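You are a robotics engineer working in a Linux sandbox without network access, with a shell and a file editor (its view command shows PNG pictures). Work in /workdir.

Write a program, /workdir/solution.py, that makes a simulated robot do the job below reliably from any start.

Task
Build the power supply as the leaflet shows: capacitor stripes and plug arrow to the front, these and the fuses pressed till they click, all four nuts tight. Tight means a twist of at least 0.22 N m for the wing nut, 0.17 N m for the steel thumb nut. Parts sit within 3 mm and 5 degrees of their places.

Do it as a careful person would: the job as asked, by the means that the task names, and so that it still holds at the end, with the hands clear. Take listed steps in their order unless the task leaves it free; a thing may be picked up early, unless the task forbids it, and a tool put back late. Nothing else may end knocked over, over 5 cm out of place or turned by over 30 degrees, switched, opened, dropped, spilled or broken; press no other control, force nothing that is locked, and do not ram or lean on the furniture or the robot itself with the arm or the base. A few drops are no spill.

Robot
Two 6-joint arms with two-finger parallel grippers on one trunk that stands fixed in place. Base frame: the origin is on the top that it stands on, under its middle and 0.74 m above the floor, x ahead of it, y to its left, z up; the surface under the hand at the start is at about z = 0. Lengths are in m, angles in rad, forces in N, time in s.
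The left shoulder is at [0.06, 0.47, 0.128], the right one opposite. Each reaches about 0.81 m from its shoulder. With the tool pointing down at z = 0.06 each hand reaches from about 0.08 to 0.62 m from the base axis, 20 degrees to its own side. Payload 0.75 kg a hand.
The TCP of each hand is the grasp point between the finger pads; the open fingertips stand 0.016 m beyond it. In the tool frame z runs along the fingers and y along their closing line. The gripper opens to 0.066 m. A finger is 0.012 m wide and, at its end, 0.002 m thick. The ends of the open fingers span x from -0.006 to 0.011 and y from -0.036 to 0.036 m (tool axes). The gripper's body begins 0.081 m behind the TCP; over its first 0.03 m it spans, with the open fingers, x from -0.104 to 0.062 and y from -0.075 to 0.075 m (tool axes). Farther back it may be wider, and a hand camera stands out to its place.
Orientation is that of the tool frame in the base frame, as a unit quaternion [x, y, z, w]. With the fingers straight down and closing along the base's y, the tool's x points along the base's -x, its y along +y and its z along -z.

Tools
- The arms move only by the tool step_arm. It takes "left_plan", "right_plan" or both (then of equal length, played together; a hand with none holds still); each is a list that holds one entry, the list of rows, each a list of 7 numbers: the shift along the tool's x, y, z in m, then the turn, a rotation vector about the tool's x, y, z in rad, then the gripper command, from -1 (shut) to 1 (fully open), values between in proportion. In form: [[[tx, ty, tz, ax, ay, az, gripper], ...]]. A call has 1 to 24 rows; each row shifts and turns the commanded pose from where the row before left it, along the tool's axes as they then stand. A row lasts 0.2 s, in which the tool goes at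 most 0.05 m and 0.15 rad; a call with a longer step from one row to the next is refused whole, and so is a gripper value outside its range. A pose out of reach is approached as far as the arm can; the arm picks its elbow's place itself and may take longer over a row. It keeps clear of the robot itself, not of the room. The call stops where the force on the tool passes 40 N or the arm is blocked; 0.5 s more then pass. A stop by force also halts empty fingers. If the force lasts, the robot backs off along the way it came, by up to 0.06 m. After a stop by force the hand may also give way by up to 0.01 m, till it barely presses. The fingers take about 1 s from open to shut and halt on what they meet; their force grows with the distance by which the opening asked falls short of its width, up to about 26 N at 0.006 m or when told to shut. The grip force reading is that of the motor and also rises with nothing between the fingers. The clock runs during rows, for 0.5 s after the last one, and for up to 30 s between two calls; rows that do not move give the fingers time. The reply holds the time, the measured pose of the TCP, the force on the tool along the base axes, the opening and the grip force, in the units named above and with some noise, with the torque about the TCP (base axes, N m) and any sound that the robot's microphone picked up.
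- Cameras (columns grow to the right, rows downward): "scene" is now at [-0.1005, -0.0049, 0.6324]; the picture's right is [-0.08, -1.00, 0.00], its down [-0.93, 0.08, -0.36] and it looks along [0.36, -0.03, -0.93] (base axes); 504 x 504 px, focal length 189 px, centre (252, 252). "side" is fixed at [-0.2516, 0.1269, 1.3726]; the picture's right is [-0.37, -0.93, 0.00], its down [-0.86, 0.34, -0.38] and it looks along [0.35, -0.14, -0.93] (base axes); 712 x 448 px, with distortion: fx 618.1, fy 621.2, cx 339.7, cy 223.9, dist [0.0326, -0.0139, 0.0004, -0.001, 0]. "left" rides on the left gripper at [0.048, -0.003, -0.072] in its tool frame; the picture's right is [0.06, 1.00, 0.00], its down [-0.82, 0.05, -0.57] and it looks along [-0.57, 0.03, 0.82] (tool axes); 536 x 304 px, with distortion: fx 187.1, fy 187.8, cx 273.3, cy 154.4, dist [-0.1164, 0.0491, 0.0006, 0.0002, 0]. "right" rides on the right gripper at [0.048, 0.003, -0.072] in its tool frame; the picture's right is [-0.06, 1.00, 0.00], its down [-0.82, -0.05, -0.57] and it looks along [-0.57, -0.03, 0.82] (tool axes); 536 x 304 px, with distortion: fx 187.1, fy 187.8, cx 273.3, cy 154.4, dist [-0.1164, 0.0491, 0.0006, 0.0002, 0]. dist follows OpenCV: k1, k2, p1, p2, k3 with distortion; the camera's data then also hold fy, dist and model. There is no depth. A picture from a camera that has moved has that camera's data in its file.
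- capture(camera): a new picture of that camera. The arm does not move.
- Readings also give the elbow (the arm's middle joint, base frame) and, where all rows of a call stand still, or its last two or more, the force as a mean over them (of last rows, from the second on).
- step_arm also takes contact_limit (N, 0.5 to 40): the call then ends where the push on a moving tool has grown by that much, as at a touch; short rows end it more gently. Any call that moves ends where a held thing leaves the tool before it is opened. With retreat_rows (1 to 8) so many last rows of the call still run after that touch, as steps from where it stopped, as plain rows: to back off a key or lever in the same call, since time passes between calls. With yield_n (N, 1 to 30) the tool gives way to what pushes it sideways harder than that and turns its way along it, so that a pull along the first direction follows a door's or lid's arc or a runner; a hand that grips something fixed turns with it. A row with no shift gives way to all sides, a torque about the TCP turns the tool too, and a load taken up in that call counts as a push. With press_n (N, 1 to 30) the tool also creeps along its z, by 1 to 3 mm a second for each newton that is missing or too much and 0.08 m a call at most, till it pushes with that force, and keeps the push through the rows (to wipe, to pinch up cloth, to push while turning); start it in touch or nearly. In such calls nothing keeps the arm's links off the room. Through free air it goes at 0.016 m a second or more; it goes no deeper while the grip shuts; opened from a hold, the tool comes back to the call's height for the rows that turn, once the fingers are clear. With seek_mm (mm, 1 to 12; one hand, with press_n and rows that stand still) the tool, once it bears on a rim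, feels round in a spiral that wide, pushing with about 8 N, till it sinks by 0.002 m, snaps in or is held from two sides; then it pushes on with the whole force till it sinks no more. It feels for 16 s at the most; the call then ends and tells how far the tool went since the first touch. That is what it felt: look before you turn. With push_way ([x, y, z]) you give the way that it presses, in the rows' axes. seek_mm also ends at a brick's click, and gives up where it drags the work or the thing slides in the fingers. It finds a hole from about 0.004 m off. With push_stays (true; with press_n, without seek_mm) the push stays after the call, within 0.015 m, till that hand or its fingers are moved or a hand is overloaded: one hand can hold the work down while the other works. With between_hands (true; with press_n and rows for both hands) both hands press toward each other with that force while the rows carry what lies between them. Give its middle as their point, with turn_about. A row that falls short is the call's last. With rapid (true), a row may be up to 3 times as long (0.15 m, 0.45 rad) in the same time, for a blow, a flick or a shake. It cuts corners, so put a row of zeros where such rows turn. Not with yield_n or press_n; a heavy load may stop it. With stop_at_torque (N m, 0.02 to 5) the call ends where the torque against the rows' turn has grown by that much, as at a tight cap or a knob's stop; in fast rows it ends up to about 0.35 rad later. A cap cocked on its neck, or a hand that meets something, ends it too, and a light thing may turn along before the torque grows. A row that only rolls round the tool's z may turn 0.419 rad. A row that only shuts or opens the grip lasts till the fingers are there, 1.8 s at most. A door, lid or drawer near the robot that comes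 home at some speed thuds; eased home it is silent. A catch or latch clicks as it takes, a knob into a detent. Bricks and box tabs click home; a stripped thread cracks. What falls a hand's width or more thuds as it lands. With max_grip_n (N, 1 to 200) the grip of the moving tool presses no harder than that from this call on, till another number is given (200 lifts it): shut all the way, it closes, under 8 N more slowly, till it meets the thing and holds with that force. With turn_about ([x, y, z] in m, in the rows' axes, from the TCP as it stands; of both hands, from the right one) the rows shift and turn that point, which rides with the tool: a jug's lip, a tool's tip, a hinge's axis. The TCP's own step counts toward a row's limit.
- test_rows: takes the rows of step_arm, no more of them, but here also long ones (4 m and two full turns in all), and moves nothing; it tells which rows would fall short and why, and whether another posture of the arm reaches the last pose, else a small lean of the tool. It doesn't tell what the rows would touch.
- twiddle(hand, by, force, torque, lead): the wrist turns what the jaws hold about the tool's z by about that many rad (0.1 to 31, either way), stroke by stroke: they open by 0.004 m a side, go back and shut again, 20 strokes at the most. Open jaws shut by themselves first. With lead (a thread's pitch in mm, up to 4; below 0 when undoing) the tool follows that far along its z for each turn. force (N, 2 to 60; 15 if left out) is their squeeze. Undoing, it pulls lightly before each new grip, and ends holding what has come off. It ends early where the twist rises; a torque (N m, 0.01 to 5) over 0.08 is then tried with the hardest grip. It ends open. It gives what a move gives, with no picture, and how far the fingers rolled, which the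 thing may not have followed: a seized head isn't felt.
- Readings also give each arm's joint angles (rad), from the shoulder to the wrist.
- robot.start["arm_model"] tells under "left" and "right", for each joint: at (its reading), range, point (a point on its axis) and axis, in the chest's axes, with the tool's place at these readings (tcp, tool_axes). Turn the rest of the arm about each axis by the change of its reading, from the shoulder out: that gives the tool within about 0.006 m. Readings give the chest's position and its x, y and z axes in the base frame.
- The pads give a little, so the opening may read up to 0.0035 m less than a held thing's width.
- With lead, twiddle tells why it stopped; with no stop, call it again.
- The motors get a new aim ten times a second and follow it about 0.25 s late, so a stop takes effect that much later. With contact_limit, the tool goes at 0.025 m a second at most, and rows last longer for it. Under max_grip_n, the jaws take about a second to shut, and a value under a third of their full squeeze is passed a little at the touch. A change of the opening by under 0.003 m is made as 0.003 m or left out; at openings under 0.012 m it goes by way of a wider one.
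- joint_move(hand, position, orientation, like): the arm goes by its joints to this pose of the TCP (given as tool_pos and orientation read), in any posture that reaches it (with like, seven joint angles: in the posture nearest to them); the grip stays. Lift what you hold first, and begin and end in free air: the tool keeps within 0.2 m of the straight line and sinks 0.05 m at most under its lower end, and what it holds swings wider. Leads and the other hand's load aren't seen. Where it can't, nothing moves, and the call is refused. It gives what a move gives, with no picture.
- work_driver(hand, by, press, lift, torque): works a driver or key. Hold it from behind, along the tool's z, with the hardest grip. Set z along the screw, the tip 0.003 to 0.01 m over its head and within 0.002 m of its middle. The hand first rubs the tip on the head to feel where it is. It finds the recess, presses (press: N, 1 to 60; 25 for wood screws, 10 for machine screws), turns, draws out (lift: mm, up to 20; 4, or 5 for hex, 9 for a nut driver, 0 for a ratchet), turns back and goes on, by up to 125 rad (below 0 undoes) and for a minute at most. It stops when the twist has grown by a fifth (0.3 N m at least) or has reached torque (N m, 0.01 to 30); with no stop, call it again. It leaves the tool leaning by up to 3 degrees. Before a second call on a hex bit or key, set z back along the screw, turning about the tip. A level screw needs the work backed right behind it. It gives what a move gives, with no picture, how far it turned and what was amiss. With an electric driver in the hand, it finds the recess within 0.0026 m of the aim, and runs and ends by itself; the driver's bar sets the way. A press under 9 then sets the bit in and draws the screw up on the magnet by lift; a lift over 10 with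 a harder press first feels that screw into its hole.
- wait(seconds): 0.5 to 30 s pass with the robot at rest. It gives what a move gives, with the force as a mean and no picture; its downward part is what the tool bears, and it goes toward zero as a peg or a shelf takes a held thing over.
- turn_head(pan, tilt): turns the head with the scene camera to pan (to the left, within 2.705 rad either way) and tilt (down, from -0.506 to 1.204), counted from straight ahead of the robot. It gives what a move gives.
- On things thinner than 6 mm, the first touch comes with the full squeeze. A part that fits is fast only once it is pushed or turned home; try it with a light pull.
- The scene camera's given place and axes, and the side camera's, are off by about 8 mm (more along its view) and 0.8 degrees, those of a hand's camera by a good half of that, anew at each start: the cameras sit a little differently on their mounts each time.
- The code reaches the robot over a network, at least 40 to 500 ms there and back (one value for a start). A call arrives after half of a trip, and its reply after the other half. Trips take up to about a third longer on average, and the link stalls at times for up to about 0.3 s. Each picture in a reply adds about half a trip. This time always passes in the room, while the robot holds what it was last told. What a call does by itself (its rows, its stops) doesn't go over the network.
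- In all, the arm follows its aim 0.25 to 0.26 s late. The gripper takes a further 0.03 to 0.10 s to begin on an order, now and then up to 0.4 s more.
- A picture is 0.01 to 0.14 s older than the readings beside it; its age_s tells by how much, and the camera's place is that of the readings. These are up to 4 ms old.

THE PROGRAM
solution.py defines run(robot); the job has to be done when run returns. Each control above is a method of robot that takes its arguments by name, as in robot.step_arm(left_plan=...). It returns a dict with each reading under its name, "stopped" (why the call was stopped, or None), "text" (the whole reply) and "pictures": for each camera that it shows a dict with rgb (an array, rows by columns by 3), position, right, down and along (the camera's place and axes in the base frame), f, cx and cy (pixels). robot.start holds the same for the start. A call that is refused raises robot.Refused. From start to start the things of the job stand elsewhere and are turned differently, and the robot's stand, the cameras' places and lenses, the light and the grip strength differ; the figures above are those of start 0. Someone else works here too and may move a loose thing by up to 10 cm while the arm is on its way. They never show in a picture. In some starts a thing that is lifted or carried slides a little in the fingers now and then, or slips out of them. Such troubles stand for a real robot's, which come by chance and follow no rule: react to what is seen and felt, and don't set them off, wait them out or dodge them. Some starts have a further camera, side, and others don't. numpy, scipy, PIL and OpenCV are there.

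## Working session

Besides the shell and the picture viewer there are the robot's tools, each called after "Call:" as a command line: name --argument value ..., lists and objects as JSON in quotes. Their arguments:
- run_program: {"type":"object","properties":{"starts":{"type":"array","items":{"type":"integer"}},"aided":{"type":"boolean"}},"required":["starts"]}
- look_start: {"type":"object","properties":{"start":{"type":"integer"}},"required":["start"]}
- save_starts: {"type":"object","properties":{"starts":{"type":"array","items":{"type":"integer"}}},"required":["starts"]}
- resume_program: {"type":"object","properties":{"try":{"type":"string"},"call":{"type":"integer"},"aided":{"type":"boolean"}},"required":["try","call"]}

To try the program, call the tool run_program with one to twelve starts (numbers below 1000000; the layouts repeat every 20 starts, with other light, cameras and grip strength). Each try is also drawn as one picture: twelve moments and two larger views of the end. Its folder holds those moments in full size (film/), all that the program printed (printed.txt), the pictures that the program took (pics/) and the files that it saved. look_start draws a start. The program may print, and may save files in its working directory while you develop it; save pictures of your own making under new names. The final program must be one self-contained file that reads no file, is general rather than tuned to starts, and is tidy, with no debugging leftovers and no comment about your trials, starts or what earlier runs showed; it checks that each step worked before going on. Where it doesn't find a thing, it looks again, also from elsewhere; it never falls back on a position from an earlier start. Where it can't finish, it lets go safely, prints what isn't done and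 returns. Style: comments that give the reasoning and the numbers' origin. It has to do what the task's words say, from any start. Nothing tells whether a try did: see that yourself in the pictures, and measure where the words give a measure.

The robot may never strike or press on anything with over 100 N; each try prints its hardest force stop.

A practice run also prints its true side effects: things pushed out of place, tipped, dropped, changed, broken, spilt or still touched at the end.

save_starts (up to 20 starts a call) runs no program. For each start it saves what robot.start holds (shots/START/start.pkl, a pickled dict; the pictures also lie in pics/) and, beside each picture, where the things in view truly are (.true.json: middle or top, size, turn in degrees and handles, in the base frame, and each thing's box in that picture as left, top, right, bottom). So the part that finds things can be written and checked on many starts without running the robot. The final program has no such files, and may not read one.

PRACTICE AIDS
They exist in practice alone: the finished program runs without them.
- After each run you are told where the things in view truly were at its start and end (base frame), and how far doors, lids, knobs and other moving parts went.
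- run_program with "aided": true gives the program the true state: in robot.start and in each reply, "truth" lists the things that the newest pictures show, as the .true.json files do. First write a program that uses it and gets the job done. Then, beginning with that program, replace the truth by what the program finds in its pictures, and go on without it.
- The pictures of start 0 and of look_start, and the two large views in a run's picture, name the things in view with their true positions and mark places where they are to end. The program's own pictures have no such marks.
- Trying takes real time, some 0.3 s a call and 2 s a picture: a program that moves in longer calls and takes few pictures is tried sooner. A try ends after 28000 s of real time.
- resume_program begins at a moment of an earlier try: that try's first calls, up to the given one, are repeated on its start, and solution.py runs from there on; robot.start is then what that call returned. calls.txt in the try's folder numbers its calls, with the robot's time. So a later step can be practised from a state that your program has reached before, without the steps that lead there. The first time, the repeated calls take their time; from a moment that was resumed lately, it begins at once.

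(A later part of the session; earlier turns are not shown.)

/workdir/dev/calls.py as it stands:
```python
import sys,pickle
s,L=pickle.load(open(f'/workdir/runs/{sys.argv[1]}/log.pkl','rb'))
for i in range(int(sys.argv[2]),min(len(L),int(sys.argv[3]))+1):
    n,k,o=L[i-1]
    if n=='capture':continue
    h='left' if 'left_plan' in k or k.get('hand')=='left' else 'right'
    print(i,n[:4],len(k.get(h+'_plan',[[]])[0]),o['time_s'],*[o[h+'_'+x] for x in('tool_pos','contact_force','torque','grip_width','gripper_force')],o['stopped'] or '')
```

Call:
run_program --starts '[17,20,29,30,31,32,33,34,35,36]' --aided true

```text
start 17: the program ran to its end; ended at 541 s after 299 calls; force stops 0; side effects: none; picture: runs/018_start17/film.png
truly, at the start (base frame, m): red rubber pad middle [0.327, 0.235, 0.016], turned -90.0 degrees; ring transformer middle [0.203, 0.24, 0.019], turned -90.0 degrees; clamp disc middle [0.32, 0.323, 0.016], turned -90.0 degrees; red rubber pad middle [0.327, 0.153, 0.016], turned -90.0 degrees; ring transformer middle [0.203, 0.153, 0.019], turned -90.0 degrees; clamp disc middle [0.21, 0.323, 0.016], turned -90.0 degrees; white spacer middle [0.28, -0.175, 0.012], turned -90.0 degrees; white spacer middle [0.235, -0.175, 0.012], turned -90.0 degrees; white spacer middle [0.28, -0.223, 0.012], turned -90.0 degrees; white spacer middle [0.235, -0.223, 0.012], turned -90.0 degrees; regulator board middle [0.307, -0.33, 0.031], turned -90.0 degrees; wing nut middle [0.268, 0.277, 0.014], turned -78.0 degrees; wing nut middle [0.268, 0.195, 0.014], turned -103.0 degrees; steel thumb nut middle [0.185, -0.173, 0.012], turned -90.0 degrees; steel thumb nut middle [0.185, -0.227, 0.012], turned -90.0 degrees; blue capacitor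 middle [0.337, -0.173, 0.025], turned -55.0 degrees
truly, at the end (base frame, m): red rubber pad middle [0.229, 0.057, 0.016], turned -134.0 degrees; ring transformer middle [0.229, 0.056, 0.031], turned -90.0 degrees; clamp disc middle [0.229, 0.056, 0.047], turned -6.0 degrees; red rubber pad middle [0.303, 0.056, 0.016], turned -164.0 degrees; ring transformer middle [0.303, 0.057, 0.031], turned -31.0 degrees; clamp disc middle [0.21, 0.323, 0.016], turned -90.0 degrees; white spacer middle [0.28, -0.175, 0.012], turned -90.0 degrees; white spacer middle [0.235, -0.175, 0.012], turned -90.0 degrees; white spacer middle [0.28, -0.223, 0.012], turned -90.0 degrees; white spacer middle [0.235, -0.223, 0.012], turned -90.0 degrees; regulator board middle [0.307, -0.33, 0.031], turned -90.0 degrees; wing nut middle [0.268, 0.277, 0.014], turned -78.0 degrees; wing nut middle [0.268, 0.195, 0.014], turned -103.0 degrees; steel thumb nut middle [0.185, -0.173, 0.012], turned -90.0 degrees; steel thumb nut middle [0.185, -0.227, 0.012], turned -90.0 degrees; blue capacitor middle [0.337, -0.173, 0.025], turned -55.0 degrees
Trying again: dropped on purpose
Trying again: dropped on purpose
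Trying again: dropped on purpose
Trying again: dropped on purpose
Trying again: dropped on purpose
Trying again: dropped on purpose
end 299 541.0 65

start 20: the program ran to its end; ended at 665 s after 383 calls; force stops 0; side effects: none; picture: runs/018_start20/film.png
truly, at the start (base frame, m): red rubber pad middle [0.327, 0.235, 0.016], turned -90.0 degrees; ring transformer middle [0.203, 0.24, 0.019], turned -90.0 degrees; clamp disc middle [0.32, 0.323, 0.016], turned -90.0 degrees; red rubber pad middle [0.327, 0.153, 0.016], turned -90.0 degrees; ring transformer middle [0.203, 0.153, 0.019], turned -90.0 degrees; clamp disc middle [0.21, 0.323, 0.016], turned -90.0 degrees; white spacer middle [0.28, -0.175, 0.012], turned -90.0 degrees; white spacer middle [0.235, -0.175, 0.012], turned -90.0 degrees; white spacer middle [0.28, -0.223, 0.012], turned -90.0 degrees; white spacer middle [0.235, -0.223, 0.012], turned -90.0 degrees; regulator board middle [0.307, -0.33, 0.031], turned -90.0 degrees; wing nut middle [0.268, 0.277, 0.014], turned -78.0 degrees; wing nut middle [0.268, 0.195, 0.014], turned -103.0 degrees; steel thumb nut middle [0.185, -0.173, 0.012], turned -90.0 degrees; steel thumb nut middle [0.185, -0.227, 0.012], turned -90.0 degrees; blue capacitor middle [0.337, -0.173, 0.025], turned -55.0 degrees
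truly, at the end (base frame, m): red rubber pad middle [0.23, 0.054, 0.016], turned -71.0 degrees; ring transformer middle [0.305, 0.055, 0.031], turned -166.0 degrees; clamp disc middle [0.23, 0.055, 0.047], turned -140.0 degrees; red rubber pad middle [0.305, 0.055, 0.016], turned -136.0 degrees; ring transformer middle [0.231, 0.054, 0.031], turned -117.0 degrees; clamp disc middle [0.211, 0.321, 0.016], turned -90.0 degrees; white spacer middle [0.281, -0.177, 0.012], turned -90.0 degrees; white spacer middle [0.236, -0.177, 0.012], turned -90.0 degrees; white spacer middle [0.281, -0.225, 0.012], turned -90.0 degrees; white spacer middle [0.236, -0.225, 0.012], turned -90.0 degrees; regulator board middle [0.308, -0.332, 0.031], turned -90.0 degrees; wing nut middle [0.269, 0.275, 0.014], turned -78.0 degrees; wing nut middle [0.269, 0.193, 0.014], turned -103.0 degrees; steel thumb nut middle [0.186, -0.175, 0.012], turned -90.0 degrees; steel thumb nut middle [0.186, -0.229, 0.012], turned -90.0 degrees; blue capacitor middle [0.338, -0.175, 0.025], turned -55.0 degrees
Trying again: dropped on purpose
Trying again: the fingers did not get into place
Trying again: dropped on purpose
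Trying again: dropped on purpose
Trying again: dropped on purpose
Trying again: dropped on purpose
Trying again: dropped on purpose
Trying again: the fingers did not get into place
Trying again: the fingers did not get into place
Trying again: the fingers did not get into place
end 383 665.1 70

start 29: the program ran to its end; ended at 474 s after 269 calls; force stops 0; side effects: none; picture: runs/018_start29/film.png
truly, at the start (base frame, m): red rubber pad middle [0.327, 0.235, 0.016], turned -90.0 degrees; ring transformer middle [0.203, 0.24, 0.019], turned -90.0 degrees; clamp disc middle [0.32, 0.323, 0.016], turned -90.0 degrees; red rubber pad middle [0.327, 0.153, 0.016], turned -90.0 degrees; ring transformer middle [0.203, 0.153, 0.019], turned -90.0 degrees; clamp disc middle [0.21, 0.323, 0.016], turned -90.0 degrees; white spacer middle [0.28, -0.175, 0.012], turned -90.0 degrees; white spacer middle [0.235, -0.175, 0.012], turned -90.0 degrees; white spacer middle [0.28, -0.223, 0.012], turned -90.0 degrees; white spacer middle [0.235, -0.223, 0.012], turned -90.0 degrees; regulator board middle [0.307, -0.33, 0.031], turned -90.0 degrees; wing nut middle [0.268, 0.277, 0.014], turned -78.0 degrees; wing nut middle [0.268, 0.195, 0.014], turned -103.0 degrees; steel thumb nut middle [0.185, -0.173, 0.012], turned -90.0 degrees; steel thumb nut middle [0.185, -0.227, 0.012], turned -90.0 degrees; blue capacitor middle [0.337, -0.173, 0.025], turned -55.0 degrees
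truly, at the end (base frame, m): red rubber pad middle [0.327, 0.235, 0.016], turned -90.0 degrees; ring transformer middle [0.203, 0.24, 0.019], turned -90.0 degrees; clamp disc middle [0.32, 0.323, 0.016], turned -90.0 degrees; red rubber pad middle [0.327, 0.153, 0.016], turned -90.0 degrees; ring transformer middle [0.203, 0.153, 0.019], turned -90.0 degrees; clamp disc middle [0.21, 0.323, 0.016], turned -90.0 degrees; white spacer middle [0.319, -0.001, 0.021], turned -91.0 degrees; white spacer middle [0.213, -0.001, 0.021], turned -90.0 degrees; white spacer middle [0.213, -0.107, 0.021], turned -90.0 degrees; white spacer middle [0.319, -0.107, 0.021], turned -90.0 degrees; regulator board middle [0.266, -0.055, 0.044], turned -90.0 degrees; wing nut middle [0.268, 0.277, 0.014], turned -78.0 degrees; wing nut middle [0.268, 0.195, 0.014], turned -103.0 degrees; steel thumb nut middle [0.182, -0.172, 0.012], turned -80.0 degrees; steel thumb nut middle [0.185, -0.227, 0.012], turned -90.0 degrees; blue capacitor middle [0.337, -0.173, 0.025], turned -55.0 degrees
Trying again: the hand was stopped on its way (stopped in row 8 (right hand): the held thing left the tool; the commanded pose is now the measured one)
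Trying again: dropped on purpose
Trying again: dropped on purpose
Trying again: dropped on purpose
end 269 474.0 106

start 30: the program ran to its end; ended at 426 s after 244 calls; force stops 0; side effects: none; picture: runs/018_start30/film.png
truly, at the start (base frame, m): red rubber pad middle [0.327, 0.235, 0.016], turned -90.0 degrees; ring transformer middle [0.203, 0.24, 0.019], turned -90.0 degrees; clamp disc middle [0.32, 0.323, 0.016], turned -90.0 degrees; red rubber pad middle [0.327, 0.153, 0.016], turned -90.0 degrees; ring transformer middle [0.203, 0.153, 0.019], turned -90.0 degrees; clamp disc middle [0.21, 0.323, 0.016], turned -90.0 degrees; white spacer middle [0.28, -0.175, 0.012], turned -90.0 degrees; white spacer middle [0.235, -0.175, 0.012], turned -90.0 degrees; white spacer middle [0.28, -0.223, 0.012], turned -90.0 degrees; white spacer middle [0.235, -0.223, 0.012], turned -90.0 degrees; regulator board middle [0.307, -0.33, 0.031], turned -90.0 degrees; wing nut middle [0.268, 0.277, 0.014], turned -78.0 degrees; wing nut middle [0.268, 0.195, 0.014], turned -103.0 degrees; steel thumb nut middle [0.185, -0.173, 0.012], turned -90.0 degrees; steel thumb nut middle [0.185, -0.227, 0.012], turned -90.0 degrees; blue capacitor middle [0.337, -0.173, 0.025], turned -55.0 degrees
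truly, at the end (base frame, m): red rubber pad middle [0.327, 0.235, 0.016], turned -90.0 degrees; ring transformer middle [0.203, 0.24, 0.019], turned -90.0 degrees; clamp disc middle [0.32, 0.323, 0.016], turned -90.0 degrees; red rubber pad middle [0.327, 0.153, 0.016], turned -90.0 degrees; ring transformer middle [0.203, 0.153, 0.019], turned -90.0 degrees; clamp disc middle [0.21, 0.323, 0.016], turned -90.0 degrees; white spacer middle [0.319, -0.107, 0.021], turned -90.0 degrees; white spacer middle [0.213, -0.001, 0.021], turned -90.0 degrees; white spacer middle [0.319, -0.001, 0.021], turned -89.0 degrees; white spacer middle [0.213, -0.107, 0.021], turned -90.0 degrees; regulator board middle [0.266, -0.054, 0.044], turned -90.0 degrees; wing nut middle [0.268, 0.277, 0.014], turned -78.0 degrees; wing nut middle [0.268, 0.195, 0.014], turned -103.0 degrees; steel thumb nut middle [0.185, -0.173, 0.012], turned -90.0 degrees; steel thumb nut middle [0.185, -0.227, 0.012], turned -90.0 degrees; blue capacitor middle [0.337, -0.173, 0.025], turned -55.0 degrees
Trying again: dropped on purpose
Trying again: dropped on purpose
Trying again: dropped on purpose
end 244 425.5 94

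start 31: the program ran to its end; ended at 467 s after 263 calls; force stops 0; side effects: none; picture: runs/018_start31/film.png
truly, at the start (base frame, m): red rubber pad middle [0.327, 0.235, 0.016], turned -90.0 degrees; ring transformer middle [0.203, 0.24, 0.019], turned -90.0 degrees; clamp disc middle [0.32, 0.323, 0.016], turned -90.0 degrees; red rubber pad middle [0.327, 0.153, 0.016], turned -90.0 degrees; ring transformer middle [0.203, 0.153, 0.019], turned -90.0 degrees; clamp disc middle [0.21, 0.323, 0.016], turned -90.0 degrees; white spacer middle [0.28, -0.175, 0.012], turned -90.0 degrees; white spacer middle [0.235, -0.175, 0.012], turned -90.0 degrees; white spacer middle [0.28, -0.223, 0.012], turned -90.0 degrees; white spacer middle [0.235, -0.223, 0.012], turned -90.0 degrees; regulator board middle [0.307, -0.33, 0.031], turned -90.0 degrees; wing nut middle [0.268, 0.277, 0.014], turned -78.0 degrees; wing nut middle [0.268, 0.195, 0.014], turned -103.0 degrees; steel thumb nut middle [0.185, -0.173, 0.012], turned -90.0 degrees; steel thumb nut middle [0.185, -0.227, 0.012], turned -90.0 degrees; blue capacitor middle [0.337, -0.173, 0.025], turned -55.0 degrees
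truly, at the end (base frame, m): red rubber pad middle [0.327, 0.235, 0.016], turned -90.0 degrees; ring transformer middle [0.203, 0.24, 0.019], turned -90.0 degrees; clamp disc middle [0.32, 0.323, 0.016], turned -90.0 degrees; red rubber pad middle [0.327, 0.153, 0.016], turned -90.0 degrees; ring transformer middle [0.203, 0.153, 0.019], turned -90.0 degrees; clamp disc middle [0.21, 0.323, 0.016], turned -90.0 degrees; white spacer middle [0.213, -0.001, 0.021], turned -90.0 degrees; white spacer middle [0.213, -0.106, 0.021], turned -88.0 degrees; white spacer middle [0.319, -0.107, 0.021], turned -90.0 degrees; white spacer middle [0.319, -0.001, 0.021], turned -90.0 degrees; regulator board middle [0.265, -0.055, 0.044], turned -90.0 degrees; wing nut middle [0.268, 0.277, 0.014], turned -78.0 degrees; wing nut middle [0.268, 0.195, 0.014], turned -103.0 degrees; steel thumb nut middle [0.185, -0.173, 0.012], turned -90.0 degrees; steel thumb nut middle [0.185, -0.227, 0.012], turned -90.0 degrees; blue capacitor middle [0.337, -0.173, 0.025], turned -55.0 degrees
Trying again: dropped on purpose
Trying again: dropped on purpose
Trying again: dropped on purpose
end 263 466.6 86

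start 32: the program ran to its end; ended at 413 s after 241 calls; force stops 0; side effects: none; picture: runs/018_start32/film.png
truly, at the start (base frame, m): red rubber pad middle [0.327, 0.235, 0.016], turned -90.0 degrees; ring transformer middle [0.203, 0.24, 0.019], turned -90.0 degrees; clamp disc middle [0.32, 0.323, 0.016], turned -90.0 degrees; red rubber pad middle [0.327, 0.153, 0.016], turned -90.0 degrees; ring transformer middle [0.203, 0.153, 0.019], turned -90.0 degrees; clamp disc middle [0.21, 0.323, 0.016], turned -90.0 degrees; white spacer middle [0.28, -0.175, 0.012], turned -90.0 degrees; white spacer middle [0.235, -0.175, 0.012], turned -90.0 degrees; white spacer middle [0.28, -0.223, 0.012], turned -90.0 degrees; white spacer middle [0.235, -0.223, 0.012], turned -90.0 degrees; regulator board middle [0.307, -0.33, 0.031], turned -90.0 degrees; wing nut middle [0.268, 0.277, 0.014], turned -78.0 degrees; wing nut middle [0.268, 0.195, 0.014], turned -103.0 degrees; steel thumb nut middle [0.185, -0.173, 0.012], turned -90.0 degrees; steel thumb nut middle [0.185, -0.227, 0.012], turned -90.0 degrees; blue capacitor middle [0.337, -0.173, 0.025], turned -55.0 degrees
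truly, at the end (base frame, m): red rubber pad middle [0.327, 0.235, 0.016], turned -90.0 degrees; ring transformer middle [0.203, 0.24, 0.019], turned -90.0 degrees; clamp disc middle [0.32, 0.323, 0.016], turned -90.0 degrees; red rubber pad middle [0.327, 0.153, 0.016], turned -90.0 degrees; ring transformer middle [0.203, 0.153, 0.019], turned -90.0 degrees; clamp disc middle [0.21, 0.323, 0.016], turned -90.0 degrees; white spacer middle [0.213, -0.107, 0.021], turned -89.0 degrees; white spacer middle [0.319, 0.0, 0.021], turned -89.0 degrees; white spacer middle [0.319, -0.107, 0.021], turned -90.0 degrees; white spacer middle [0.213, -0.001, 0.021], turned -105.0 degrees; regulator board middle [0.266, -0.054, 0.044], turned -90.0 degrees; wing nut middle [0.268, 0.277, 0.014], turned -78.0 degrees; wing nut middle [0.268, 0.195, 0.014], turned -103.0 degrees; steel thumb nut middle [0.185, -0.173, 0.012], turned -90.0 degrees; steel thumb nut middle [0.18, -0.227, 0.012], turned -100.0 degrees; blue capacitor middle [0.337, -0.173, 0.025], turned -55.0 degrees
Trying again: dropped on purpose
Trying again: dropped on purpose
Trying again: dropped on purpose
end 241 413.1 89

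start 33: the program ran to its end; ended at 392 s after 242 calls; force stops 0; side effects: none; picture: runs/018_start33/film.png
truly, at the start (base frame, m): red rubber pad middle [0.327, 0.235, 0.016], turned -90.0 degrees; ring transformer middle [0.203, 0.24, 0.019], turned -90.0 degrees; clamp disc middle [0.32, 0.323, 0.016], turned -90.0 degrees; red rubber pad middle [0.327, 0.153, 0.016], turned -90.0 degrees; ring transformer middle [0.203, 0.153, 0.019], turned -90.0 degrees; clamp disc middle [0.21, 0.323, 0.016], turned -90.0 degrees; white spacer middle [0.28, -0.175, 0.012], turned -90.0 degrees; white spacer middle [0.235, -0.175, 0.012], turned -90.0 degrees; white spacer middle [0.28, -0.223, 0.012], turned -90.0 degrees; white spacer middle [0.235, -0.223, 0.012], turned -90.0 degrees; regulator board middle [0.307, -0.33, 0.031], turned -90.0 degrees; wing nut middle [0.268, 0.277, 0.014], turned -78.0 degrees; wing nut middle [0.268, 0.195, 0.014], turned -103.0 degrees; steel thumb nut middle [0.185, -0.173, 0.012], turned -90.0 degrees; steel thumb nut middle [0.185, -0.227, 0.012], turned -90.0 degrees; blue capacitor middle [0.337, -0.173, 0.025], turned -55.0 degrees
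truly, at the end (base frame, m): red rubber pad middle [0.327, 0.235, 0.016], turned -90.0 degrees; ring transformer middle [0.203, 0.24, 0.019], turned -90.0 degrees; clamp disc middle [0.32, 0.323, 0.016], turned -90.0 degrees; red rubber pad middle [0.327, 0.153, 0.016], turned -90.0 degrees; ring transformer middle [0.203, 0.153, 0.019], turned -90.0 degrees; clamp disc middle [0.21, 0.323, 0.016], turned -90.0 degrees; white spacer middle [0.214, -0.001, 0.021], turned -91.0 degrees; white spacer middle [0.32, -0.107, 0.021], turned -91.0 degrees; white spacer middle [0.32, -0.001, 0.021], turned -90.0 degrees; white spacer middle [0.214, -0.107, 0.021], turned -58.0 degrees; regulator board middle [0.267, -0.053, 0.044], turned -90.0 degrees; wing nut middle [0.268, 0.277, 0.014], turned -78.0 degrees; wing nut middle [0.268, 0.195, 0.014], turned -103.0 degrees; steel thumb nut middle [0.183, -0.172, 0.012], turned -82.0 degrees; steel thumb nut middle [0.184, -0.227, 0.012], turned -91.0 degrees; blue capacitor middle [0.337, -0.173, 0.025], turned -55.0 degrees
Trying again: dropped on purpose
Trying again: dropped on purpose
Trying again: dropped on purpose
end 242 392.2 95

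start 34: the program ran to its end; ended at 395 s after 256 calls; force stops 0; side effects: none; picture: runs/018_start34/film.png
truly, at the start (base frame, m): red rubber pad middle [0.327, 0.235, 0.016], turned -90.0 degrees; ring transformer middle [0.203, 0.24, 0.019], turned -90.0 degrees; clamp disc middle [0.32, 0.323, 0.016], turned -90.0 degrees; red rubber pad middle [0.327, 0.153, 0.016], turned -90.0 degrees; ring transformer middle [0.203, 0.153, 0.019], turned -90.0 degrees; clamp disc middle [0.21, 0.323, 0.016], turned -90.0 degrees; white spacer middle [0.28, -0.175, 0.012], turned -90.0 degrees; white spacer middle [0.235, -0.175, 0.012], turned -90.0 degrees; white spacer middle [0.28, -0.223, 0.012], turned -90.0 degrees; white spacer middle [0.235, -0.223, 0.012], turned -90.0 degrees; regulator board middle [0.307, -0.33, 0.031], turned -90.0 degrees; wing nut middle [0.268, 0.277, 0.014], turned -78.0 degrees; wing nut middle [0.268, 0.195, 0.014], turned -103.0 degrees; steel thumb nut middle [0.185, -0.173, 0.012], turned -90.0 degrees; steel thumb nut middle [0.185, -0.227, 0.012], turned -90.0 degrees; blue capacitor middle [0.337, -0.173, 0.025], turned -55.0 degrees
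truly, at the end (base frame, m): red rubber pad middle [0.327, 0.235, 0.016], turned -90.0 degrees; ring transformer middle [0.203, 0.24, 0.019], turned -90.0 degrees; clamp disc middle [0.32, 0.323, 0.016], turned -90.0 degrees; red rubber pad middle [0.327, 0.153, 0.016], turned -90.0 degrees; ring transformer middle [0.203, 0.153, 0.019], turned -90.0 degrees; clamp disc middle [0.21, 0.323, 0.016], turned -90.0 degrees; white spacer middle [0.213, -0.001, 0.021], turned -85.0 degrees; white spacer middle [0.319, -0.001, 0.021], turned -90.0 degrees; white spacer middle [0.32, -0.107, 0.021], turned -88.0 degrees; white spacer middle [0.213, -0.107, 0.021], turned -173.0 degrees; regulator board middle [0.267, -0.054, 0.044], turned -90.0 degrees; wing nut middle [0.268, 0.277, 0.014], turned -78.0 degrees; wing nut middle [0.268, 0.195, 0.014], turned -103.0 degrees; steel thumb nut middle [0.185, -0.173, 0.012], turned -90.0 degrees; steel thumb nut middle [0.185, -0.227, 0.012], turned -90.0 degrees; blue capacitor middle [0.337, -0.173, 0.025], turned -55.0 degrees
Trying again: dropped on purpose
Trying again: dropped on purpose
Trying again: dropped on purpose
Trying again: the fingers missed the fuse
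end 256 395.4 80

start 35: the program ran to its end; ended at 440 s after 292 calls; force stops 0; side effects: none; picture: runs/018_start35/film.png
truly, at the start (base frame, m): red rubber pad middle [0.327, 0.235, 0.016], turned -90.0 degrees; ring transformer middle [0.203, 0.24, 0.019], turned -90.0 degrees; clamp disc middle [0.32, 0.323, 0.016], turned -90.0 degrees; red rubber pad middle [0.327, 0.153, 0.016], turned -90.0 degrees; ring transformer middle [0.203, 0.153, 0.019], turned -90.0 degrees; clamp disc middle [0.21, 0.323, 0.016], turned -90.0 degrees; white spacer middle [0.28, -0.175, 0.012], turned -90.0 degrees; white spacer middle [0.235, -0.175, 0.012], turned -90.0 degrees; white spacer middle [0.28, -0.223, 0.012], turned -90.0 degrees; white spacer middle [0.235, -0.223, 0.012], turned -90.0 degrees; regulator board middle [0.307, -0.33, 0.031], turned -90.0 degrees; wing nut middle [0.268, 0.277, 0.014], turned -78.0 degrees; wing nut middle [0.268, 0.195, 0.014], turned -103.0 degrees; steel thumb nut middle [0.185, -0.173, 0.012], turned -90.0 degrees; steel thumb nut middle [0.185, -0.227, 0.012], turned -90.0 degrees; blue capacitor middle [0.337, -0.173, 0.025], turned -55.0 degrees
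truly, at the end (base frame, m): red rubber pad middle [0.23, 0.057, 0.016], turned -72.0 degrees; ring transformer middle [0.303, 0.057, 0.031], turned -127.0 degrees; clamp disc middle [0.229, 0.057, 0.047], turned -162.0 degrees; red rubber pad middle [0.303, 0.057, 0.016], turned -173.0 degrees; ring transformer middle [0.23, 0.057, 0.031], turned -136.0 degrees; clamp disc middle [0.21, 0.323, 0.016], turned -90.0 degrees; white spacer middle [0.28, -0.175, 0.012], turned -90.0 degrees; white spacer middle [0.235, -0.175, 0.012], turned -90.0 degrees; white spacer middle [0.28, -0.223, 0.012], turned -90.0 degrees; white spacer middle [0.235, -0.223, 0.012], turned -90.0 degrees; regulator board middle [0.307, -0.33, 0.031], turned -90.0 degrees; wing nut middle [0.268, 0.277, 0.014], turned -78.0 degrees; wing nut middle [0.291, 0.199, 0.014], turned -162.0 degrees; steel thumb nut middle [0.185, -0.173, 0.012], turned -90.0 degrees; steel thumb nut middle [0.185, -0.227, 0.012], turned -90.0 degrees; blue capacitor middle [0.337, -0.173, 0.025], turned -55.0 degrees
Trying again: dropped on purpose
Trying again: dropped on purpose
Trying again: dropped on purpose
Trying again: dropped on purpose
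Trying again: dropped on purpose
Trying again: dropped on purpose
end 292 439.4 69

start 36: the program ran to its end; ended at 422 s after 249 calls; force stops 0; side effects: none; picture: runs/018_start36/film.png
truly, at the start (base frame, m): red rubber pad middle [0.327, 0.235, 0.016], turned -90.0 degrees; ring transformer middle [0.203, 0.24, 0.019], turned -90.0 degrees; clamp disc middle [0.32, 0.323, 0.016], turned -90.0 degrees; red rubber pad middle [0.327, 0.153, 0.016], turned -90.0 degrees; ring transformer middle [0.203, 0.153, 0.019], turned -90.0 degrees; clamp disc middle [0.21, 0.323, 0.016], turned -90.0 degrees; white spacer middle [0.28, -0.175, 0.012], turned -90.0 degrees; white spacer middle [0.235, -0.175, 0.012], turned -90.0 degrees; white spacer middle [0.28, -0.223, 0.012], turned -90.0 degrees; white spacer middle [0.235, -0.223, 0.012], turned -90.0 degrees; regulator board middle [0.307, -0.33, 0.031], turned -90.0 degrees; wing nut middle [0.268, 0.277, 0.014], turned -78.0 degrees; wing nut middle [0.268, 0.195, 0.014], turned -103.0 degrees; steel thumb nut middle [0.185, -0.173, 0.012], turned -90.0 degrees; steel thumb nut middle [0.185, -0.227, 0.012], turned -90.0 degrees; blue capacitor middle [0.337, -0.173, 0.025], turned -55.0 degrees
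truly, at the end (base frame, m): red rubber pad middle [0.327, 0.235, 0.016], turned -90.0 degrees; ring transformer middle [0.203, 0.24, 0.019], turned -90.0 degrees; clamp disc middle [0.32, 0.323, 0.016], turned -90.0 degrees; red rubber pad middle [0.327, 0.153, 0.016], turned -90.0 degrees; ring transformer middle [0.203, 0.153, 0.019], turned -90.0 degrees; clamp disc middle [0.21, 0.323, 0.016], turned -90.0 degrees; white spacer middle [0.213, -0.108, 0.021], turned -83.0 degrees; white spacer middle [0.319, -0.001, 0.021], turned -90.0 degrees; white spacer middle [0.319, -0.108, 0.021], turned -89.0 degrees; white spacer middle [0.213, -0.002, 0.021], turned -90.0 degrees; regulator board middle [0.267, -0.054, 0.044], turned -90.0 degrees; wing nut middle [0.268, 0.277, 0.014], turned -78.0 degrees; wing nut middle [0.268, 0.195, 0.014], turned -103.0 degrees; steel thumb nut middle [0.185, -0.173, 0.012], turned -90.0 degrees; steel thumb nut middle [0.185, -0.227, 0.012], turned -90.0 degrees; blue capacitor middle [0.337, -0.173, 0.025], turned -55.0 degrees
Trying again: dropped on purpose
Trying again: dropped on purpose
Trying again: dropped on purpose
end 249 422.0 92
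```

```bash
cd /workdir; cp -r src keep/src_018; for s in 17 20 29 30 31 32 33 34 35 36; do echo "== $s"; grep -E "FIND|BASE" runs/018_start$s/said.txt | sed -E 's/array//g; s/ +/ /g' | cut -c1-140; grep "  grip" runs/018_start$s/said.txt | grep -v "\[0. 0. 0.\]"; done
```

```text
== 17
[66 143s] FIND pad [236.23 80.81 72.1 ] (([270.37, 144.36, 4.71]), ([ 0.31, -0.25, -0. ]))
[111 216s] FIND pad [298.71 59.66 72.66] (([304.04, 75.61, 34.16]), ([-42.09, 34.37, 42.36]))
[159 299s] FIND transformer [205.46 187.21 75.05] (([198.98, 239.46, 5.13]), ([0.02, 0.02, 0. ]))
[180 338s] FIND transformer [218.57 104.31 77.79] (([207.26, 175.95, 33.2 ]), ([-0.16, -0.45, -1.59]))
[225 412s] FIND transformer [281.77 76.02 76.53] (([228.28, 126.09, 10.09]), ([ -2.06, 14.11, 164.73]))
[271 492s] FIND clamp disc [225.44 59.81 76.47] (([241.92, 108.86, 11.62]), ([ -1.16, -25.56, -171.31]))
== 20
[66 146s] FIND pad [259.88 96.95 72.33] (([291.99, 154.9 , 11.51]), ([-19.2 , -7.84, 141.26]))
[136 256s] FIND pad [312.22 54.18 71.88] (([315.33, 67.99, 35.1 ]), ([-53.96, 6.81, -17.56]))
[190 345s] FIND transformer [237.45 55.47 78.37] (([217.57, 136.13, 4.97]), ([-0.08, 0.02, -0. ]))
[213 386s] FIND transformer [237.84 54.82 79.22] (([227.69, 104.38, 13.81]), ([ -4.31, 20.87, 120.18]))
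[262 468s] FIND transformer [310.98 55.6 78.62] (([274.28, 123.92, 5.03]), ([-0.1 , -0.03, -0. ]))
[306 546s] FIND clamp disc [237.55 57.36 77.26] (([264.85, 99.93, 12.31]), ([ -1.23, 28.27, 170.02]))
== 29
[157 248s] FIND board [ 307.58 -325.6 39.95] (([ 307.35, -326.05, 15.14]), ([-0.06, -0.14, -0.31]))
[178 296s] FIND board [ 279.58 -143.58 64.88] (([ 258.01, -209.25, 14.15]), ([-0.03, 0.05, 1.36]))
[199 342s] FIND board [267.3 -50.86 58.86] (([265.83, -78.74, 30.52]), ([-14.38, -1.68, 1.25]))
[220 389s] FIND board [265.82 -48.85 58.6 ] (([266.85, -61.15, 33.5 ]), ([-4.32, -1.52, 0.96]))
[237 426s]   grip 0.0 [-0.2 -0.  -0. ] 5.97 2.59
== 30
[155 247s] FIND board [ 276.26 -100.32 57.85] (([ 280.71, -182.58, 29.97]), ([ 2.96, -18.85, -5.12]))
[176 296s] FIND board [272.25 -69.21 74.54] (([ 275.87, -128.25, 38.82]), ([-6.69, -1.81, -4.43]))
[201 345s] FIND board [271.4 -56. 58.39] (([270.48, -69.54, 28.36]), ([-12.46, -1.7 , 0.53]))
[220 386s]   grip 3.14 [0.  0.3 0. ] 6.57 2.56
== 31
[164 270s] FIND board [262.87 -99.64 66.46] (([ 262.33, -185.82, 28.85]), ([ 4.17, -18.68, -1.49]))
[185 320s] FIND board [257.84 -51.98 57.46] (([260.77, -68.92, 28.29]), ([-12.59, -1.52, -0.38]))
[206 366s] FIND board [258.99 -52.28 58.44] (([258.19, -60.71, 37.28]), ([ 1.51, -1.38, 0.24]))
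[224 405s]   grip 3.14 [0.2 0.  0. ] 0.57 2.6
== 32
[157 245s] FIND board [ 276.56 -119.78 59.64] (([ 263.42, -190.85, 14.11]), ([ 0.23, 0.08, -6.24]))
[178 292s] FIND board [267.14 -50.44 60.41] (([268.74, -78.89, 29.78]), ([-14.77, -1.37, 1.16]))
[199 335s] FIND board [267.98 -50.43 59.8 ] (([268.35, -63.97, 32.12]), ([-6.14, -1.37, 0.62]))
[217 374s]   grip 0.0 [-0.  -0.2 -0. ] 6.0 2.59
== 33
[156 226s] FIND board [ 274.18 -146.92 58.35] (([ 252.75, -223.68, 14.03]), ([ 8.79, 0.14, -1.05]))
[176 271s] FIND board [258.33 -96.62 64.64] (([ 254.28, -160.77, 21.95]), ([15.07, -1.44, -1.94]))
[197 316s] FIND board [261.69 -54.06 74.62] (([259.04, -85.08, 30.4 ]), ([-16.06, -0.85, 5.48]))
[215 353s]   grip 3.14 [0.  0.3 0. ] 6.57 2.56
== 34
[154 222s] FIND board [265.02 -78.57 58.01] (([ 273.61, -152.17, 31.08]), ([ 4.97, -18.65, -0.53]))
[175 263s] FIND board [265.74 -83.4 73.57] (([ 271.64, -130.79, 29.5 ]), ([ -1.39, -14.93, -10.6 ]))
[196 302s] FIND board [262.68 -53.87 59.94] (([262.12, -58.1 , 37.65]), ([ 1.52, -1.47, -0.13]))
[229 354s] FIND fuse [ 178.82 -360.87 16.05] (([ 179.47, -360.8 , 16.4 ]), ([ 0.01, 0.01, -89.99]))
[214 330s]   grip 3.14 [0.  0.3 0. ] 6.58 2.56
[229 354s]   grip 3.14 [0.2 0.  0. ] 0.59 2.6
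== 35
[66 124s] FIND pad [243.17 104.96 72.65] (([276.5 , 166.82, 11.45]), ([-13.85, -12.54, 107.31]))
[110 183s] FIND pad [296.2 63.15 74.28] (([309.96, 118.84, 11.62]), ([-16.31, 7.16, 96.95]))
[158 246s] FIND transformer [223.95 60.49 77.18] (([205.87, 134.55, 4.96]), ([-0.07, -0.03, -0. ]))
[179 279s] FIND transformer [222.65 61.1 78.79] (([220.18, 108.15, 14.35]), ([ -7.37, 20.77, 111.99]))
[225 343s] FIND transformer [275.55 101.74 76.69] (([249.76, 170.87, 8.55]), ([ 8.76, 5.06, -127.31]))
[270 406s] FIND clamp disc [223.92 61.57 79.3 ] (([246.26, 129.01, 5.15]), ([-0.24, -0.1 , -0. ]))
== 36
[154 240s] FIND board [268.4 -54.72 58.42] (([282.8 , -89.85, 31.02]), ([-10.64, -5.71, -3.79]))
[175 287s] FIND board [270.05 -54.6 58.25] (([269.59, -54.37, 27.93]), ([ 0.11, -0.01, 0.04]))
[196 332s] FIND board [269.25 -55.14 58.24] (([269.43, -54.4 , 28.09]), ([ 0.08, 0.05, -0.37]))
[215 370s]   grip 0.0 [-0.  -0.2 -0. ] 5.99 2.59
```

```bash
cd /workdir && grep -B9 "did not get into place" runs/018_start20/said.txt | cut -c1-150; grep -B9 -A14 "missed the fuse" runs/018_start34/said.txt | cut -c1-150; grep -B7 -A10 "missed the fuse" runs/015_*/said.txt -h | cut -c1-150
```

```text
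[66 146s] FIND pad [259.88  96.95  72.33] (array([291.99, 154.9 ,  11.51]), array([-19.2 ,  -7.84, 141.26]))
[66 146s]   grip 3.4 [0. 0. 0.] 6.16 2.01
[68 155s]   confirm True 0.41
[68 155s]   approach 0 [ -1.24  -1.67 -29.19]
[70 158s]   approach 1 [-1.35 -0.54 -3.59]
[72 160s]   approach 2 [-0.91  0.34 -3.72]
[74 163s]   approach 3 [ 1.42  0.37 -4.36]
[76 166s]   approach 4 [-0.93 -0.65 -3.83]
[78 168s]   approach 5 [-1.26 -0.55 -3.61]
[80 170s] MISHAP the fingers did not get into place
--
[306 546s] FIND clamp disc [237.55  57.36  77.26] (array([264.85,  99.93,  12.31]), array([ -1.23,  28.27, 170.02]))
[306 546s]   grip 4.97 [0. 0. 0.] -3.97 2.01
[308 553s]   confirm True 0.49
[308 553s]   approach 0 [ -0.21  -1.72 -27.91]
[310 556s]   approach 1 [ 0.04  0.   -4.14]
[312 558s]   approach 2 [ 1.13  1.72 -4.01]
[314 561s]   approach 3 [ 1.63  1.49 -4.18]
[316 563s]   approach 4 [ 0.4  -2.33 -4.32]
[318 566s]   approach 5 [ 0.55 -2.44 -4.37]
[320 568s] MISHAP the fingers did not get into place
[321 571s] free hand 59.8
[322 574s]   grip 4.71 [0. 0. 0.] -3.92 2.02
[324 576s]   confirm True 0.55
[324 576s]   approach 0 [  0.22   0.34 -27.49]
[326 579s]   approach 1 [-0.55  0.89 -4.14]
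[328 581s]   approach 2 [ 1.29 -2.01 -3.88]
[330 584s]   approach 3 [ 0.06 -1.29 -3.79]
[332 586s]   approach 4 [ 0.09 -1.57 -3.71]
[334 589s]   approach 5 [ 0.84 -1.93 -3.56]
[336 592s] MISHAP the fingers did not get into place
[337 594s] free hand 59.4
[338 597s]   grip 4.71 [0. 0. 0.] -3.94 2.02
[340 599s]   confirm True 0.55
[340 599s]   approach 0 [  2.77  -1.16 -28.13]
[342 602s]   approach 1 [-0.61 -1.08 -3.91]
[344 605s]   approach 2 [ 0.07  0.07 -3.51]
[346 607s]   approach 3 [ 0.92 -0.52 -3.46]
[348 610s]   approach 4 [-0.11 -0.21 -3.56]
[350 612s]   approach 5 [ 0.06 -0.49 -3.51]
[352 614s] MISHAP the fingers did not get into place
[211 325s]   lower 0 [ 0.2  -0.83  1.82] [-0.  1.  0.] 
[212 326s]   lower 0 [ 0.56 -0.4   0.22] [-1. -2.  6.] 
[214 330s]   left True 0.51 0.35 [0.47 0.02 0.16]
[214 330s] ===== fuse
[214 330s]   grip 3.14 [0.  0.3 0. ] 6.58 2.56
[216 335s]   confirm True 0.46
[216 335s]   approach 0 [ -0.19   0.78 -28.04]
[218 337s]   approach 1 [-0.52  0.37  0.08]
[218 337s]   confirm True 0.43
[219 339s] MISHAP the fingers missed the fuse
[220 340s] free hand 5.1
[229 354s] FIND fuse [ 178.82 -360.87   16.05] (array([ 179.47, -360.8 ,   16.4 ]), array([  0.01,   0.01, -89.99]))
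[229 354s]   grip 3.14 [0.2 0.  0. ] 0.59 2.6
[231 363s]   confirm True 0.45
[231 363s]   approach 0 [  1.94   1.33 -26.14]
[233 365s]   approach 1 [ 0.19 -0.89 -0.98]
[233 365s]   confirm True 0.45
[235 367s]   taken 5.1 [ 1.11  0.   11.65] [ 1.45  0.05 11.67]
[237 369s]   height fuse 0.5 0.32 0.3
[237 369s]   lifted 5.1 [ 1.48  0.   11.73] [-0.01  0.19  0.04]
[240 374s]   height fuse -0.5 0.29 0.28
[242 376s]   height fuse 0.0 0.31 0.31
[242 376s]   over True [ 1.22 -0.28 11.08]
[243 377s]   lower 0 [ 1.05 -0.1   7.13] [1. 1. 2.] 
[659 1042s]   height fuse 0.0 0.42 0.42
[659 1042s]   left True (np.float64(0.0), np.float32(0.422309)) [-0.19 -0.09  0.1 ]
[659 1042s] ===== fuse
[663 1051s]   confirm True 0.39
[663 1051s]   approach 0 [  0.01  -0.75 -25.74]
[665 1053s]   approach 1 [0.27 0.68 1.16]
[665 1053s]   confirm True 0.44
[666 1060s] MISHAP the fingers missed the fuse
[667 1061s] free hand 7.7
[676 1074s] FIND fuse [ 183.4  -285.33   16.03] [ 183.84 -285.5    15.92]
[678 1081s]   confirm True 0.44
[678 1081s]   approach 0 [  0.32  -0.39 -26.03]
[680 1084s]   approach 1 [-0.73  0.36  0.55]
[680 1084s]   confirm True 0.4
[682 1085s]   taken True 5.0 [2.71 0.   9.76] [ 2.68 -0.05  9.76]
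[684 1088s]   height fuse 0.5 0.28 0.26
[684 1088s]   lifted True 5.0 [ 2.67 -0.08  9.76] [-0.01  0.1   0.91]
[688 1097s]   height fuse -0.5 0.29 0.21
```

```bash
cd /workdir && python3 dev/calls.py 018_start34 215 222 | cut -c1-200; for s in 29 30 31 32 33 34 36; do echo "== $s"; sed -n '/===== fuse/,$p' runs/018_start$s/said.txt | grep -v -E "height|confirm" | cut -c1-110 | tail -22; done | head -120
```

```text
215 step 20 335.2 [0.1795, -0.3448, 0.0534] [0.1, 1.1, 1.0] [-0.07, 0.06, -0.03] 0.0203 0.1 
217 step 7 337.3 [0.18, -0.3527, 0.0264] [-0.2, 0.9, 1.9] [-0.03, 0.06, -0.03] 0.0203 0.0 
219 step 2 338.6 [0.1807, -0.3536, 0.0264] [-1.6, -2.7, 0.6] [-0.06, 0.03, -0.03] 0.0129 29.7 
220 step 6 340.4 [0.1811, -0.3528, 0.0263] [-1.0, -0.8, 0.7] [0.05, 0.03, 0.02] 0.0051 30.2 
221 step 8 342.8 [0.1815, -0.3525, 0.1101] [0.3, -0.1, -2.5] [0.06, -0.06, 0.02] 0.0152 0.0 
222 step 19 347.2 [0.2419, -0.3165, 0.1091] [-1.4, -1.1, -0.3] [-0.08, 0.05, 0.0] 0.0659 0.0 
== 29
[237 426s] ===== fuse
[237 426s]   grip 0.0 [-0.2 -0.  -0. ] 5.97 2.59
[240 433s]   approach 0 [  0.53  -0.66 -25.65]
[242 435s]   approach 1 [-0.43  0.3  -0.08]
[244 436s]   taken 5.0 [ 1.49  0.   11.41] [ 1.49  0.   11.41]
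[246 439s]   lifted 5.0 [ 1.42  0.17 11.46] [-0.01  0.14  0.7 ]
[252 450s]   over True [ 0.04  0.2  11.12]
[253 451s]   lower 0 [-0.37 -0.61  6.53] [-0.  0.  2.] 
[254 453s]   lower 0 [-0.26 -0.89  3.76] [ 1. -1.  3.] 
[257 456s]   lower 1 [0.4  1.88 4.41] [-1. -1.  2.] 
[258 458s]   lower 1 [0.35 1.73 3.71] [-0. -1.  8.] STALL
[261 461s]   lower 2 [-0.74 -0.24  4.45] [-0.  0.  4.] 
[262 462s]   lower 2 [-0.4   0.3   3.15] [-1. -1.  7.] STALL
[263 463s]    >> heard: snap
[263 463s]   bear 7 [-0.17  0.43  0.37] [ 0.  0. 11.]
[266 466s]   left True 0.45 0.34 [ 0.72 -0.14  0.55]
[267 469s] free hand 13.9
== 30
[220 386s] ===== fuse
[220 386s]   grip 3.14 [0.  0.3 0. ] 6.57 2.56
[222 391s]   approach 0 [  0.18   2.2  -25.94]
[224 394s]   approach 1 [-0.83 -0.21 -0.07]
[226 395s]   taken 5.1 [ 2.19  0.   10.69] [ 1.81  0.05 10.58]
[228 398s]   lifted 5.1 [ 1.81  0.05 10.58] [ 0.    0.03 -0.09]
[234 408s]   over True [-0.56 -1.08  9.93]
[235 410s]   lower 0 [-0.08 -0.09  5.74] [-0. -1.  1.] 
[236 411s]   lower 0 [-0.24 -0.03  4.18] [-1. -2.  7.] STALL
[237 413s]   bear 7 [-0.24 -0.05  3.9 ] [-0. -1.  8.]
[238 414s]    >> heard: snap
[238 414s]   bear 12 [ 0.   -0.08  1.01] [-1. -1. 12.]
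[241 417s]   left True 0.37 0.34 [ 0.31 -0.04  0.03]
[242 419s] free hand 13.1
== 31
[224 405s] ===== fuse
[224 405s]   grip 3.14 [0.2 0.  0. ] 0.57 2.6
[226 412s]   approach 0 [ -0.65  -0.78 -26.7 ]
[228 414s]   approach 1 [0.64 0.18 0.93]
[230 416s]   taken 4.9 [ 1.3   0.   10.49] [ 1.25 -0.14 10.49]
[232 419s]   lifted 4.9 [ 1.22 -0.1  10.49] [ 0.02  0.08 -0.15]
[237 428s]   over True [-0.93  0.37 13.85]
[238 429s]   lower 0 [-0.62 -0.97 10.64] [0. 1. 2.] 
[239 431s]   lower 0 [-0.26 -1.51  7.98] [-2. -4.  3.] 
[240 432s]   lower 0 [-0.01 -1.    7.76] [-2. -4. 10.] STALL
[243 436s]   lower 1 [0.83 1.4  4.34] [-0.  0.  3.] 
[244 437s]   lower 1 [0.74 1.26 3.15] [-0.  1.  6.] STALL
[247 440s]   lower 2 [-0.74 -0.48  4.47] [1. 2. 2.] 
[248 442s]   lower 2 [-0.26  0.38  3.18] [0. 0. 9.] STALL
[249 443s]   bear 7 [-0.23  0.36  3.17] [-2. -3.  7.]
[250 445s]   bear 12 [-0.31  0.06  1.35] [ 2.  3. 14.]
[253 448s]   left True 0.43 0.37 [ 0.44 -0.01  3.2 ]
[257 455s]   bear 16 [0.9  0.08 3.43] [ 3.  5. 17.]
[258 456s]    >> heard: snap
[258 456s]   bear 23 [ 0.4  -1.48  0.26] [ 2.  3. 23.]
[261 461s] free hand 0.0
== 32
[217 374s] ===== fuse
[217 374s]   grip 0.0 [-0.  -0.2 -0. ] 6.0 2.59
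[219 379s]   approach 0 [  1.52  -0.03 -27.05]
[221 382s]   approach 1 [0.15 1.16 1.1 ]
[223 383s]   taken 5.2 [1.41 0.   9.35] [1.41 0.   9.35]
[225 386s]   lifted 5.2 [1.41 0.   9.35] [0. 0. 0.]
[231 397s]   over True [-0.24 -1.49  9.21]
[232 399s]   lower 0 [-0.42 -0.75  4.39] [1. 0. 4.] 
[233 400s]   lower 0 [-0.31  0.35  3.11] [-1. -2.  9.] STALL
[234 401s]   bear 7 [-0.17  0.55  2.54] [-0.  1. 10.]
[235 402s]    >> heard: snap
[235 402s]   bear 12 [-0.39 -0.65  0.24] [ 2.  4. 12.]
[238 406s]   left True 0.33 0.25 [-0.08  0.02  0.44]
[239 408s] free hand 14.1
== 33
[215 353s] ===== fuse
[215 353s]   grip 3.14 [0.  0.3 0. ] 6.57 2.56
[217 358s]   approach 0 [  0.77  -0.13 -27.63]
[219 360s]   approach 1 [-0.96 -0.07 -0.03]
[221 362s]   taken 5.2 [ 2.27  0.   10.75] [ 1.79 -0.19 10.61]
[223 364s]   lifted 5.2 [ 1.81 -0.19 10.62] [-0.    0.04  0.23]
[228 371s]   over True [1.62 0.61 8.57]
[229 373s]   lower 0 [ 0.2  -0.47  3.05] [ 1. -2.  2.] 
[230 374s]   bear 7 [ 0.04 -0.27  2.34] [0. 0. 6.]
[231 375s]   bear 12 [ 0.07 -0.54  0.12] [ 1.  2. 12.]
[234 378s]   left True 0.43 0.41 [-0.32 -0.17  3.22]
[237 383s]    >> heard: snap
[240 387s] free hand 0.0
== 34
[214 330s] ===== fuse
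[214 330s]   grip 3.14 [0.  0.3 0. ] 6.58 2.56
[216 335s]   approach 0 [ -0.19   0.78 -28.04]
[218 337s]   approach 1 [-0.52  0.37  0.08]
[219 339s] MISHAP the fingers missed the fuse
[220 340s] free hand 5.1
[229 354s] FIND fuse [ 178.82 -360.87   16.05] (array([ 179.47, -360.8 ,   16.4 ]), array([  0.01,   0.01, -89
[229 354s]   grip 3.14 [0.2 0.  0. ] 0.59 2.6
[231 363s]   approach 0 [  1.94   1.33 -26.14]
[233 365s]   approach 1 [ 0.19 -0.89 -0.98]
[235 367s]   taken 5.1 [ 1.11  0.   11.65] [ 1.45  0.05 11.67]
[237 369s]   lifted 5.1 [ 1.48  0.   11.73] [-0.01  0.19  0.04]
[242 376s]   over True [ 1.22 -0.28 11.08]
[243 377s]   lower 0 [ 1.05 -0.1   7.13] [1. 1. 2.] 
[244 378s]   lower 0 [ 0.39 -0.88  3.92] [ 1. -0.  4.] 
[247 381s]   lower 1 [-0.24  0.11  5.08] [0. 1. 2.] 
[248 382s]   lower 1 [-0.26  0.46  3.79] [-0.  0.  5.] STALL
[249 384s]   bear 7 [-0.15 -0.02  2.5 ] [1. 2. 9.]
[250 385s]    >> heard: snap
[250 385s]   bear 12 [-0.24 -0.39 -0.43] [ 1.  3. 12.]
[253 388s]   left True 0.33 0.33 [ 1.04 -0.04  0.44]
[254 390s] free hand 13.3
== 36
[215 370s] ===== fuse
[215 370s]   grip 0.0 [-0.  -0.2 -0. ] 5.99 2.59
[217 376s]   approach 0 [ -1.02   0.4  -26.65]
[219 378s]   approach 1 [ 1.13  0.33 -0.16]
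[221 380s]   taken 5.2 [ 0.85  0.   11.19] [ 0.73 -0.02 11.21]
[223 382s]   lifted 5.2 [ 0.72 -0.02 10.22] [ 0.    0.06 -0.22]
[229 393s]   over True [0.89 0.02 9.84]
[230 395s]   lower 0 [ 0.58 -0.46  5.56] [0. 1. 2.] 
[231 396s]   lower 0 [0.67 0.25 3.88] [-1. -2.  8.] 
[234 399s]   lower 1 [ 0.19 -0.07  5.98] [ 0. -2.  2.] 
[235 400s]   lower 1 [0.32 0.27 4.71] [-0. -3. 10.] STALL
[236 402s]   bear 7 [0.41 0.4  3.95] [-2. -4.  9.]
```

```bash
cd /workdir && cat dev/crops.py | head -30; W=200 C=4 python3 dev/crops.py 018_start34 216 218 223 225 231 233 235 237
```

```text
import sys,os,pickle,cv2,numpy as np
def pics(run):
    d=f'/workdir/runs/{run}';s,L=pickle.load(open(d+'/log.pkl','rb'))
    P=sorted([f for f in os.listdir(d+'/pics') if f.endswith('png') and not f.startswith('000')],key=lambda f:int(f.split('_')[0]))
    idx=[i+1 for i,e in enumerate(L) if e[2]['pictures']];P=P[len(P)-len(idx):]
    return s,L,{i:f'{d}/pics/{p}' for i,p in zip(idx,P)}
if __name__=='__main__':
    W=int(os.environ.get("W",60));Y0=int(os.environ.get("Y",155));ims=[];cols=int(os.environ.get('C',6))
    for a in sys.argv[1:]:
        if '_' in a:s,L,P=pics(a);continue
        n=int(a)
        while n not in P:n-=1
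        o=cv2.imread(P[n])[::-1,::-1][Y0-W:Y0+W,263-W:263+W];o=cv2.resize(o,(240,240),interpolation=cv2.INTER_CUBIC);cv2.putText(o,str(n),(3,15),0,.5,(0,255,255),1);ims.append(o)
    while len(ims)%cols:ims.append(ims[0]*0)
    cv2.imwrite('/tmp/o.png',np.vstack([np.hstack(ims[i:i+cols]) for i in range(0,len(ims),cols)]))
```

View /tmp/o.png

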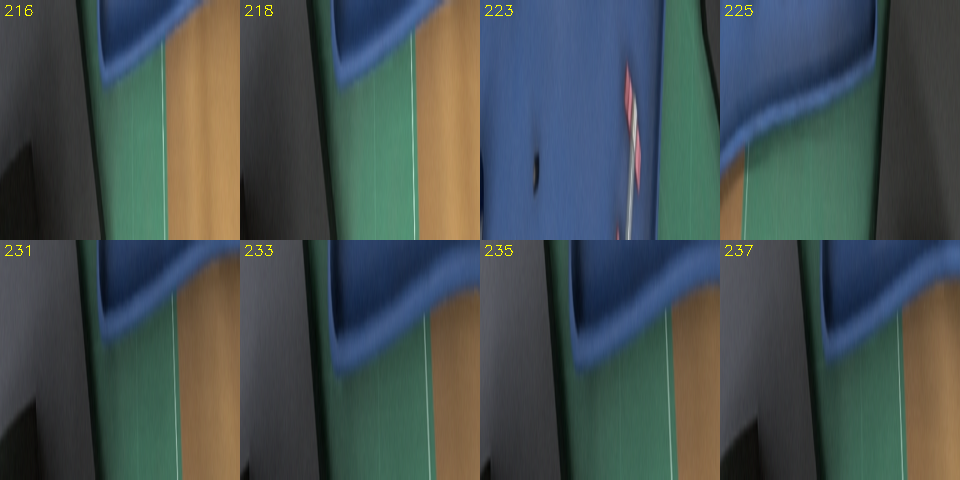

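```bash
cd /workdir && W=55 C=4 python3 dev/crops.py 018_start34 216 218 231 233 235 237 018_start30 224 228
```

```text
(no output)
```

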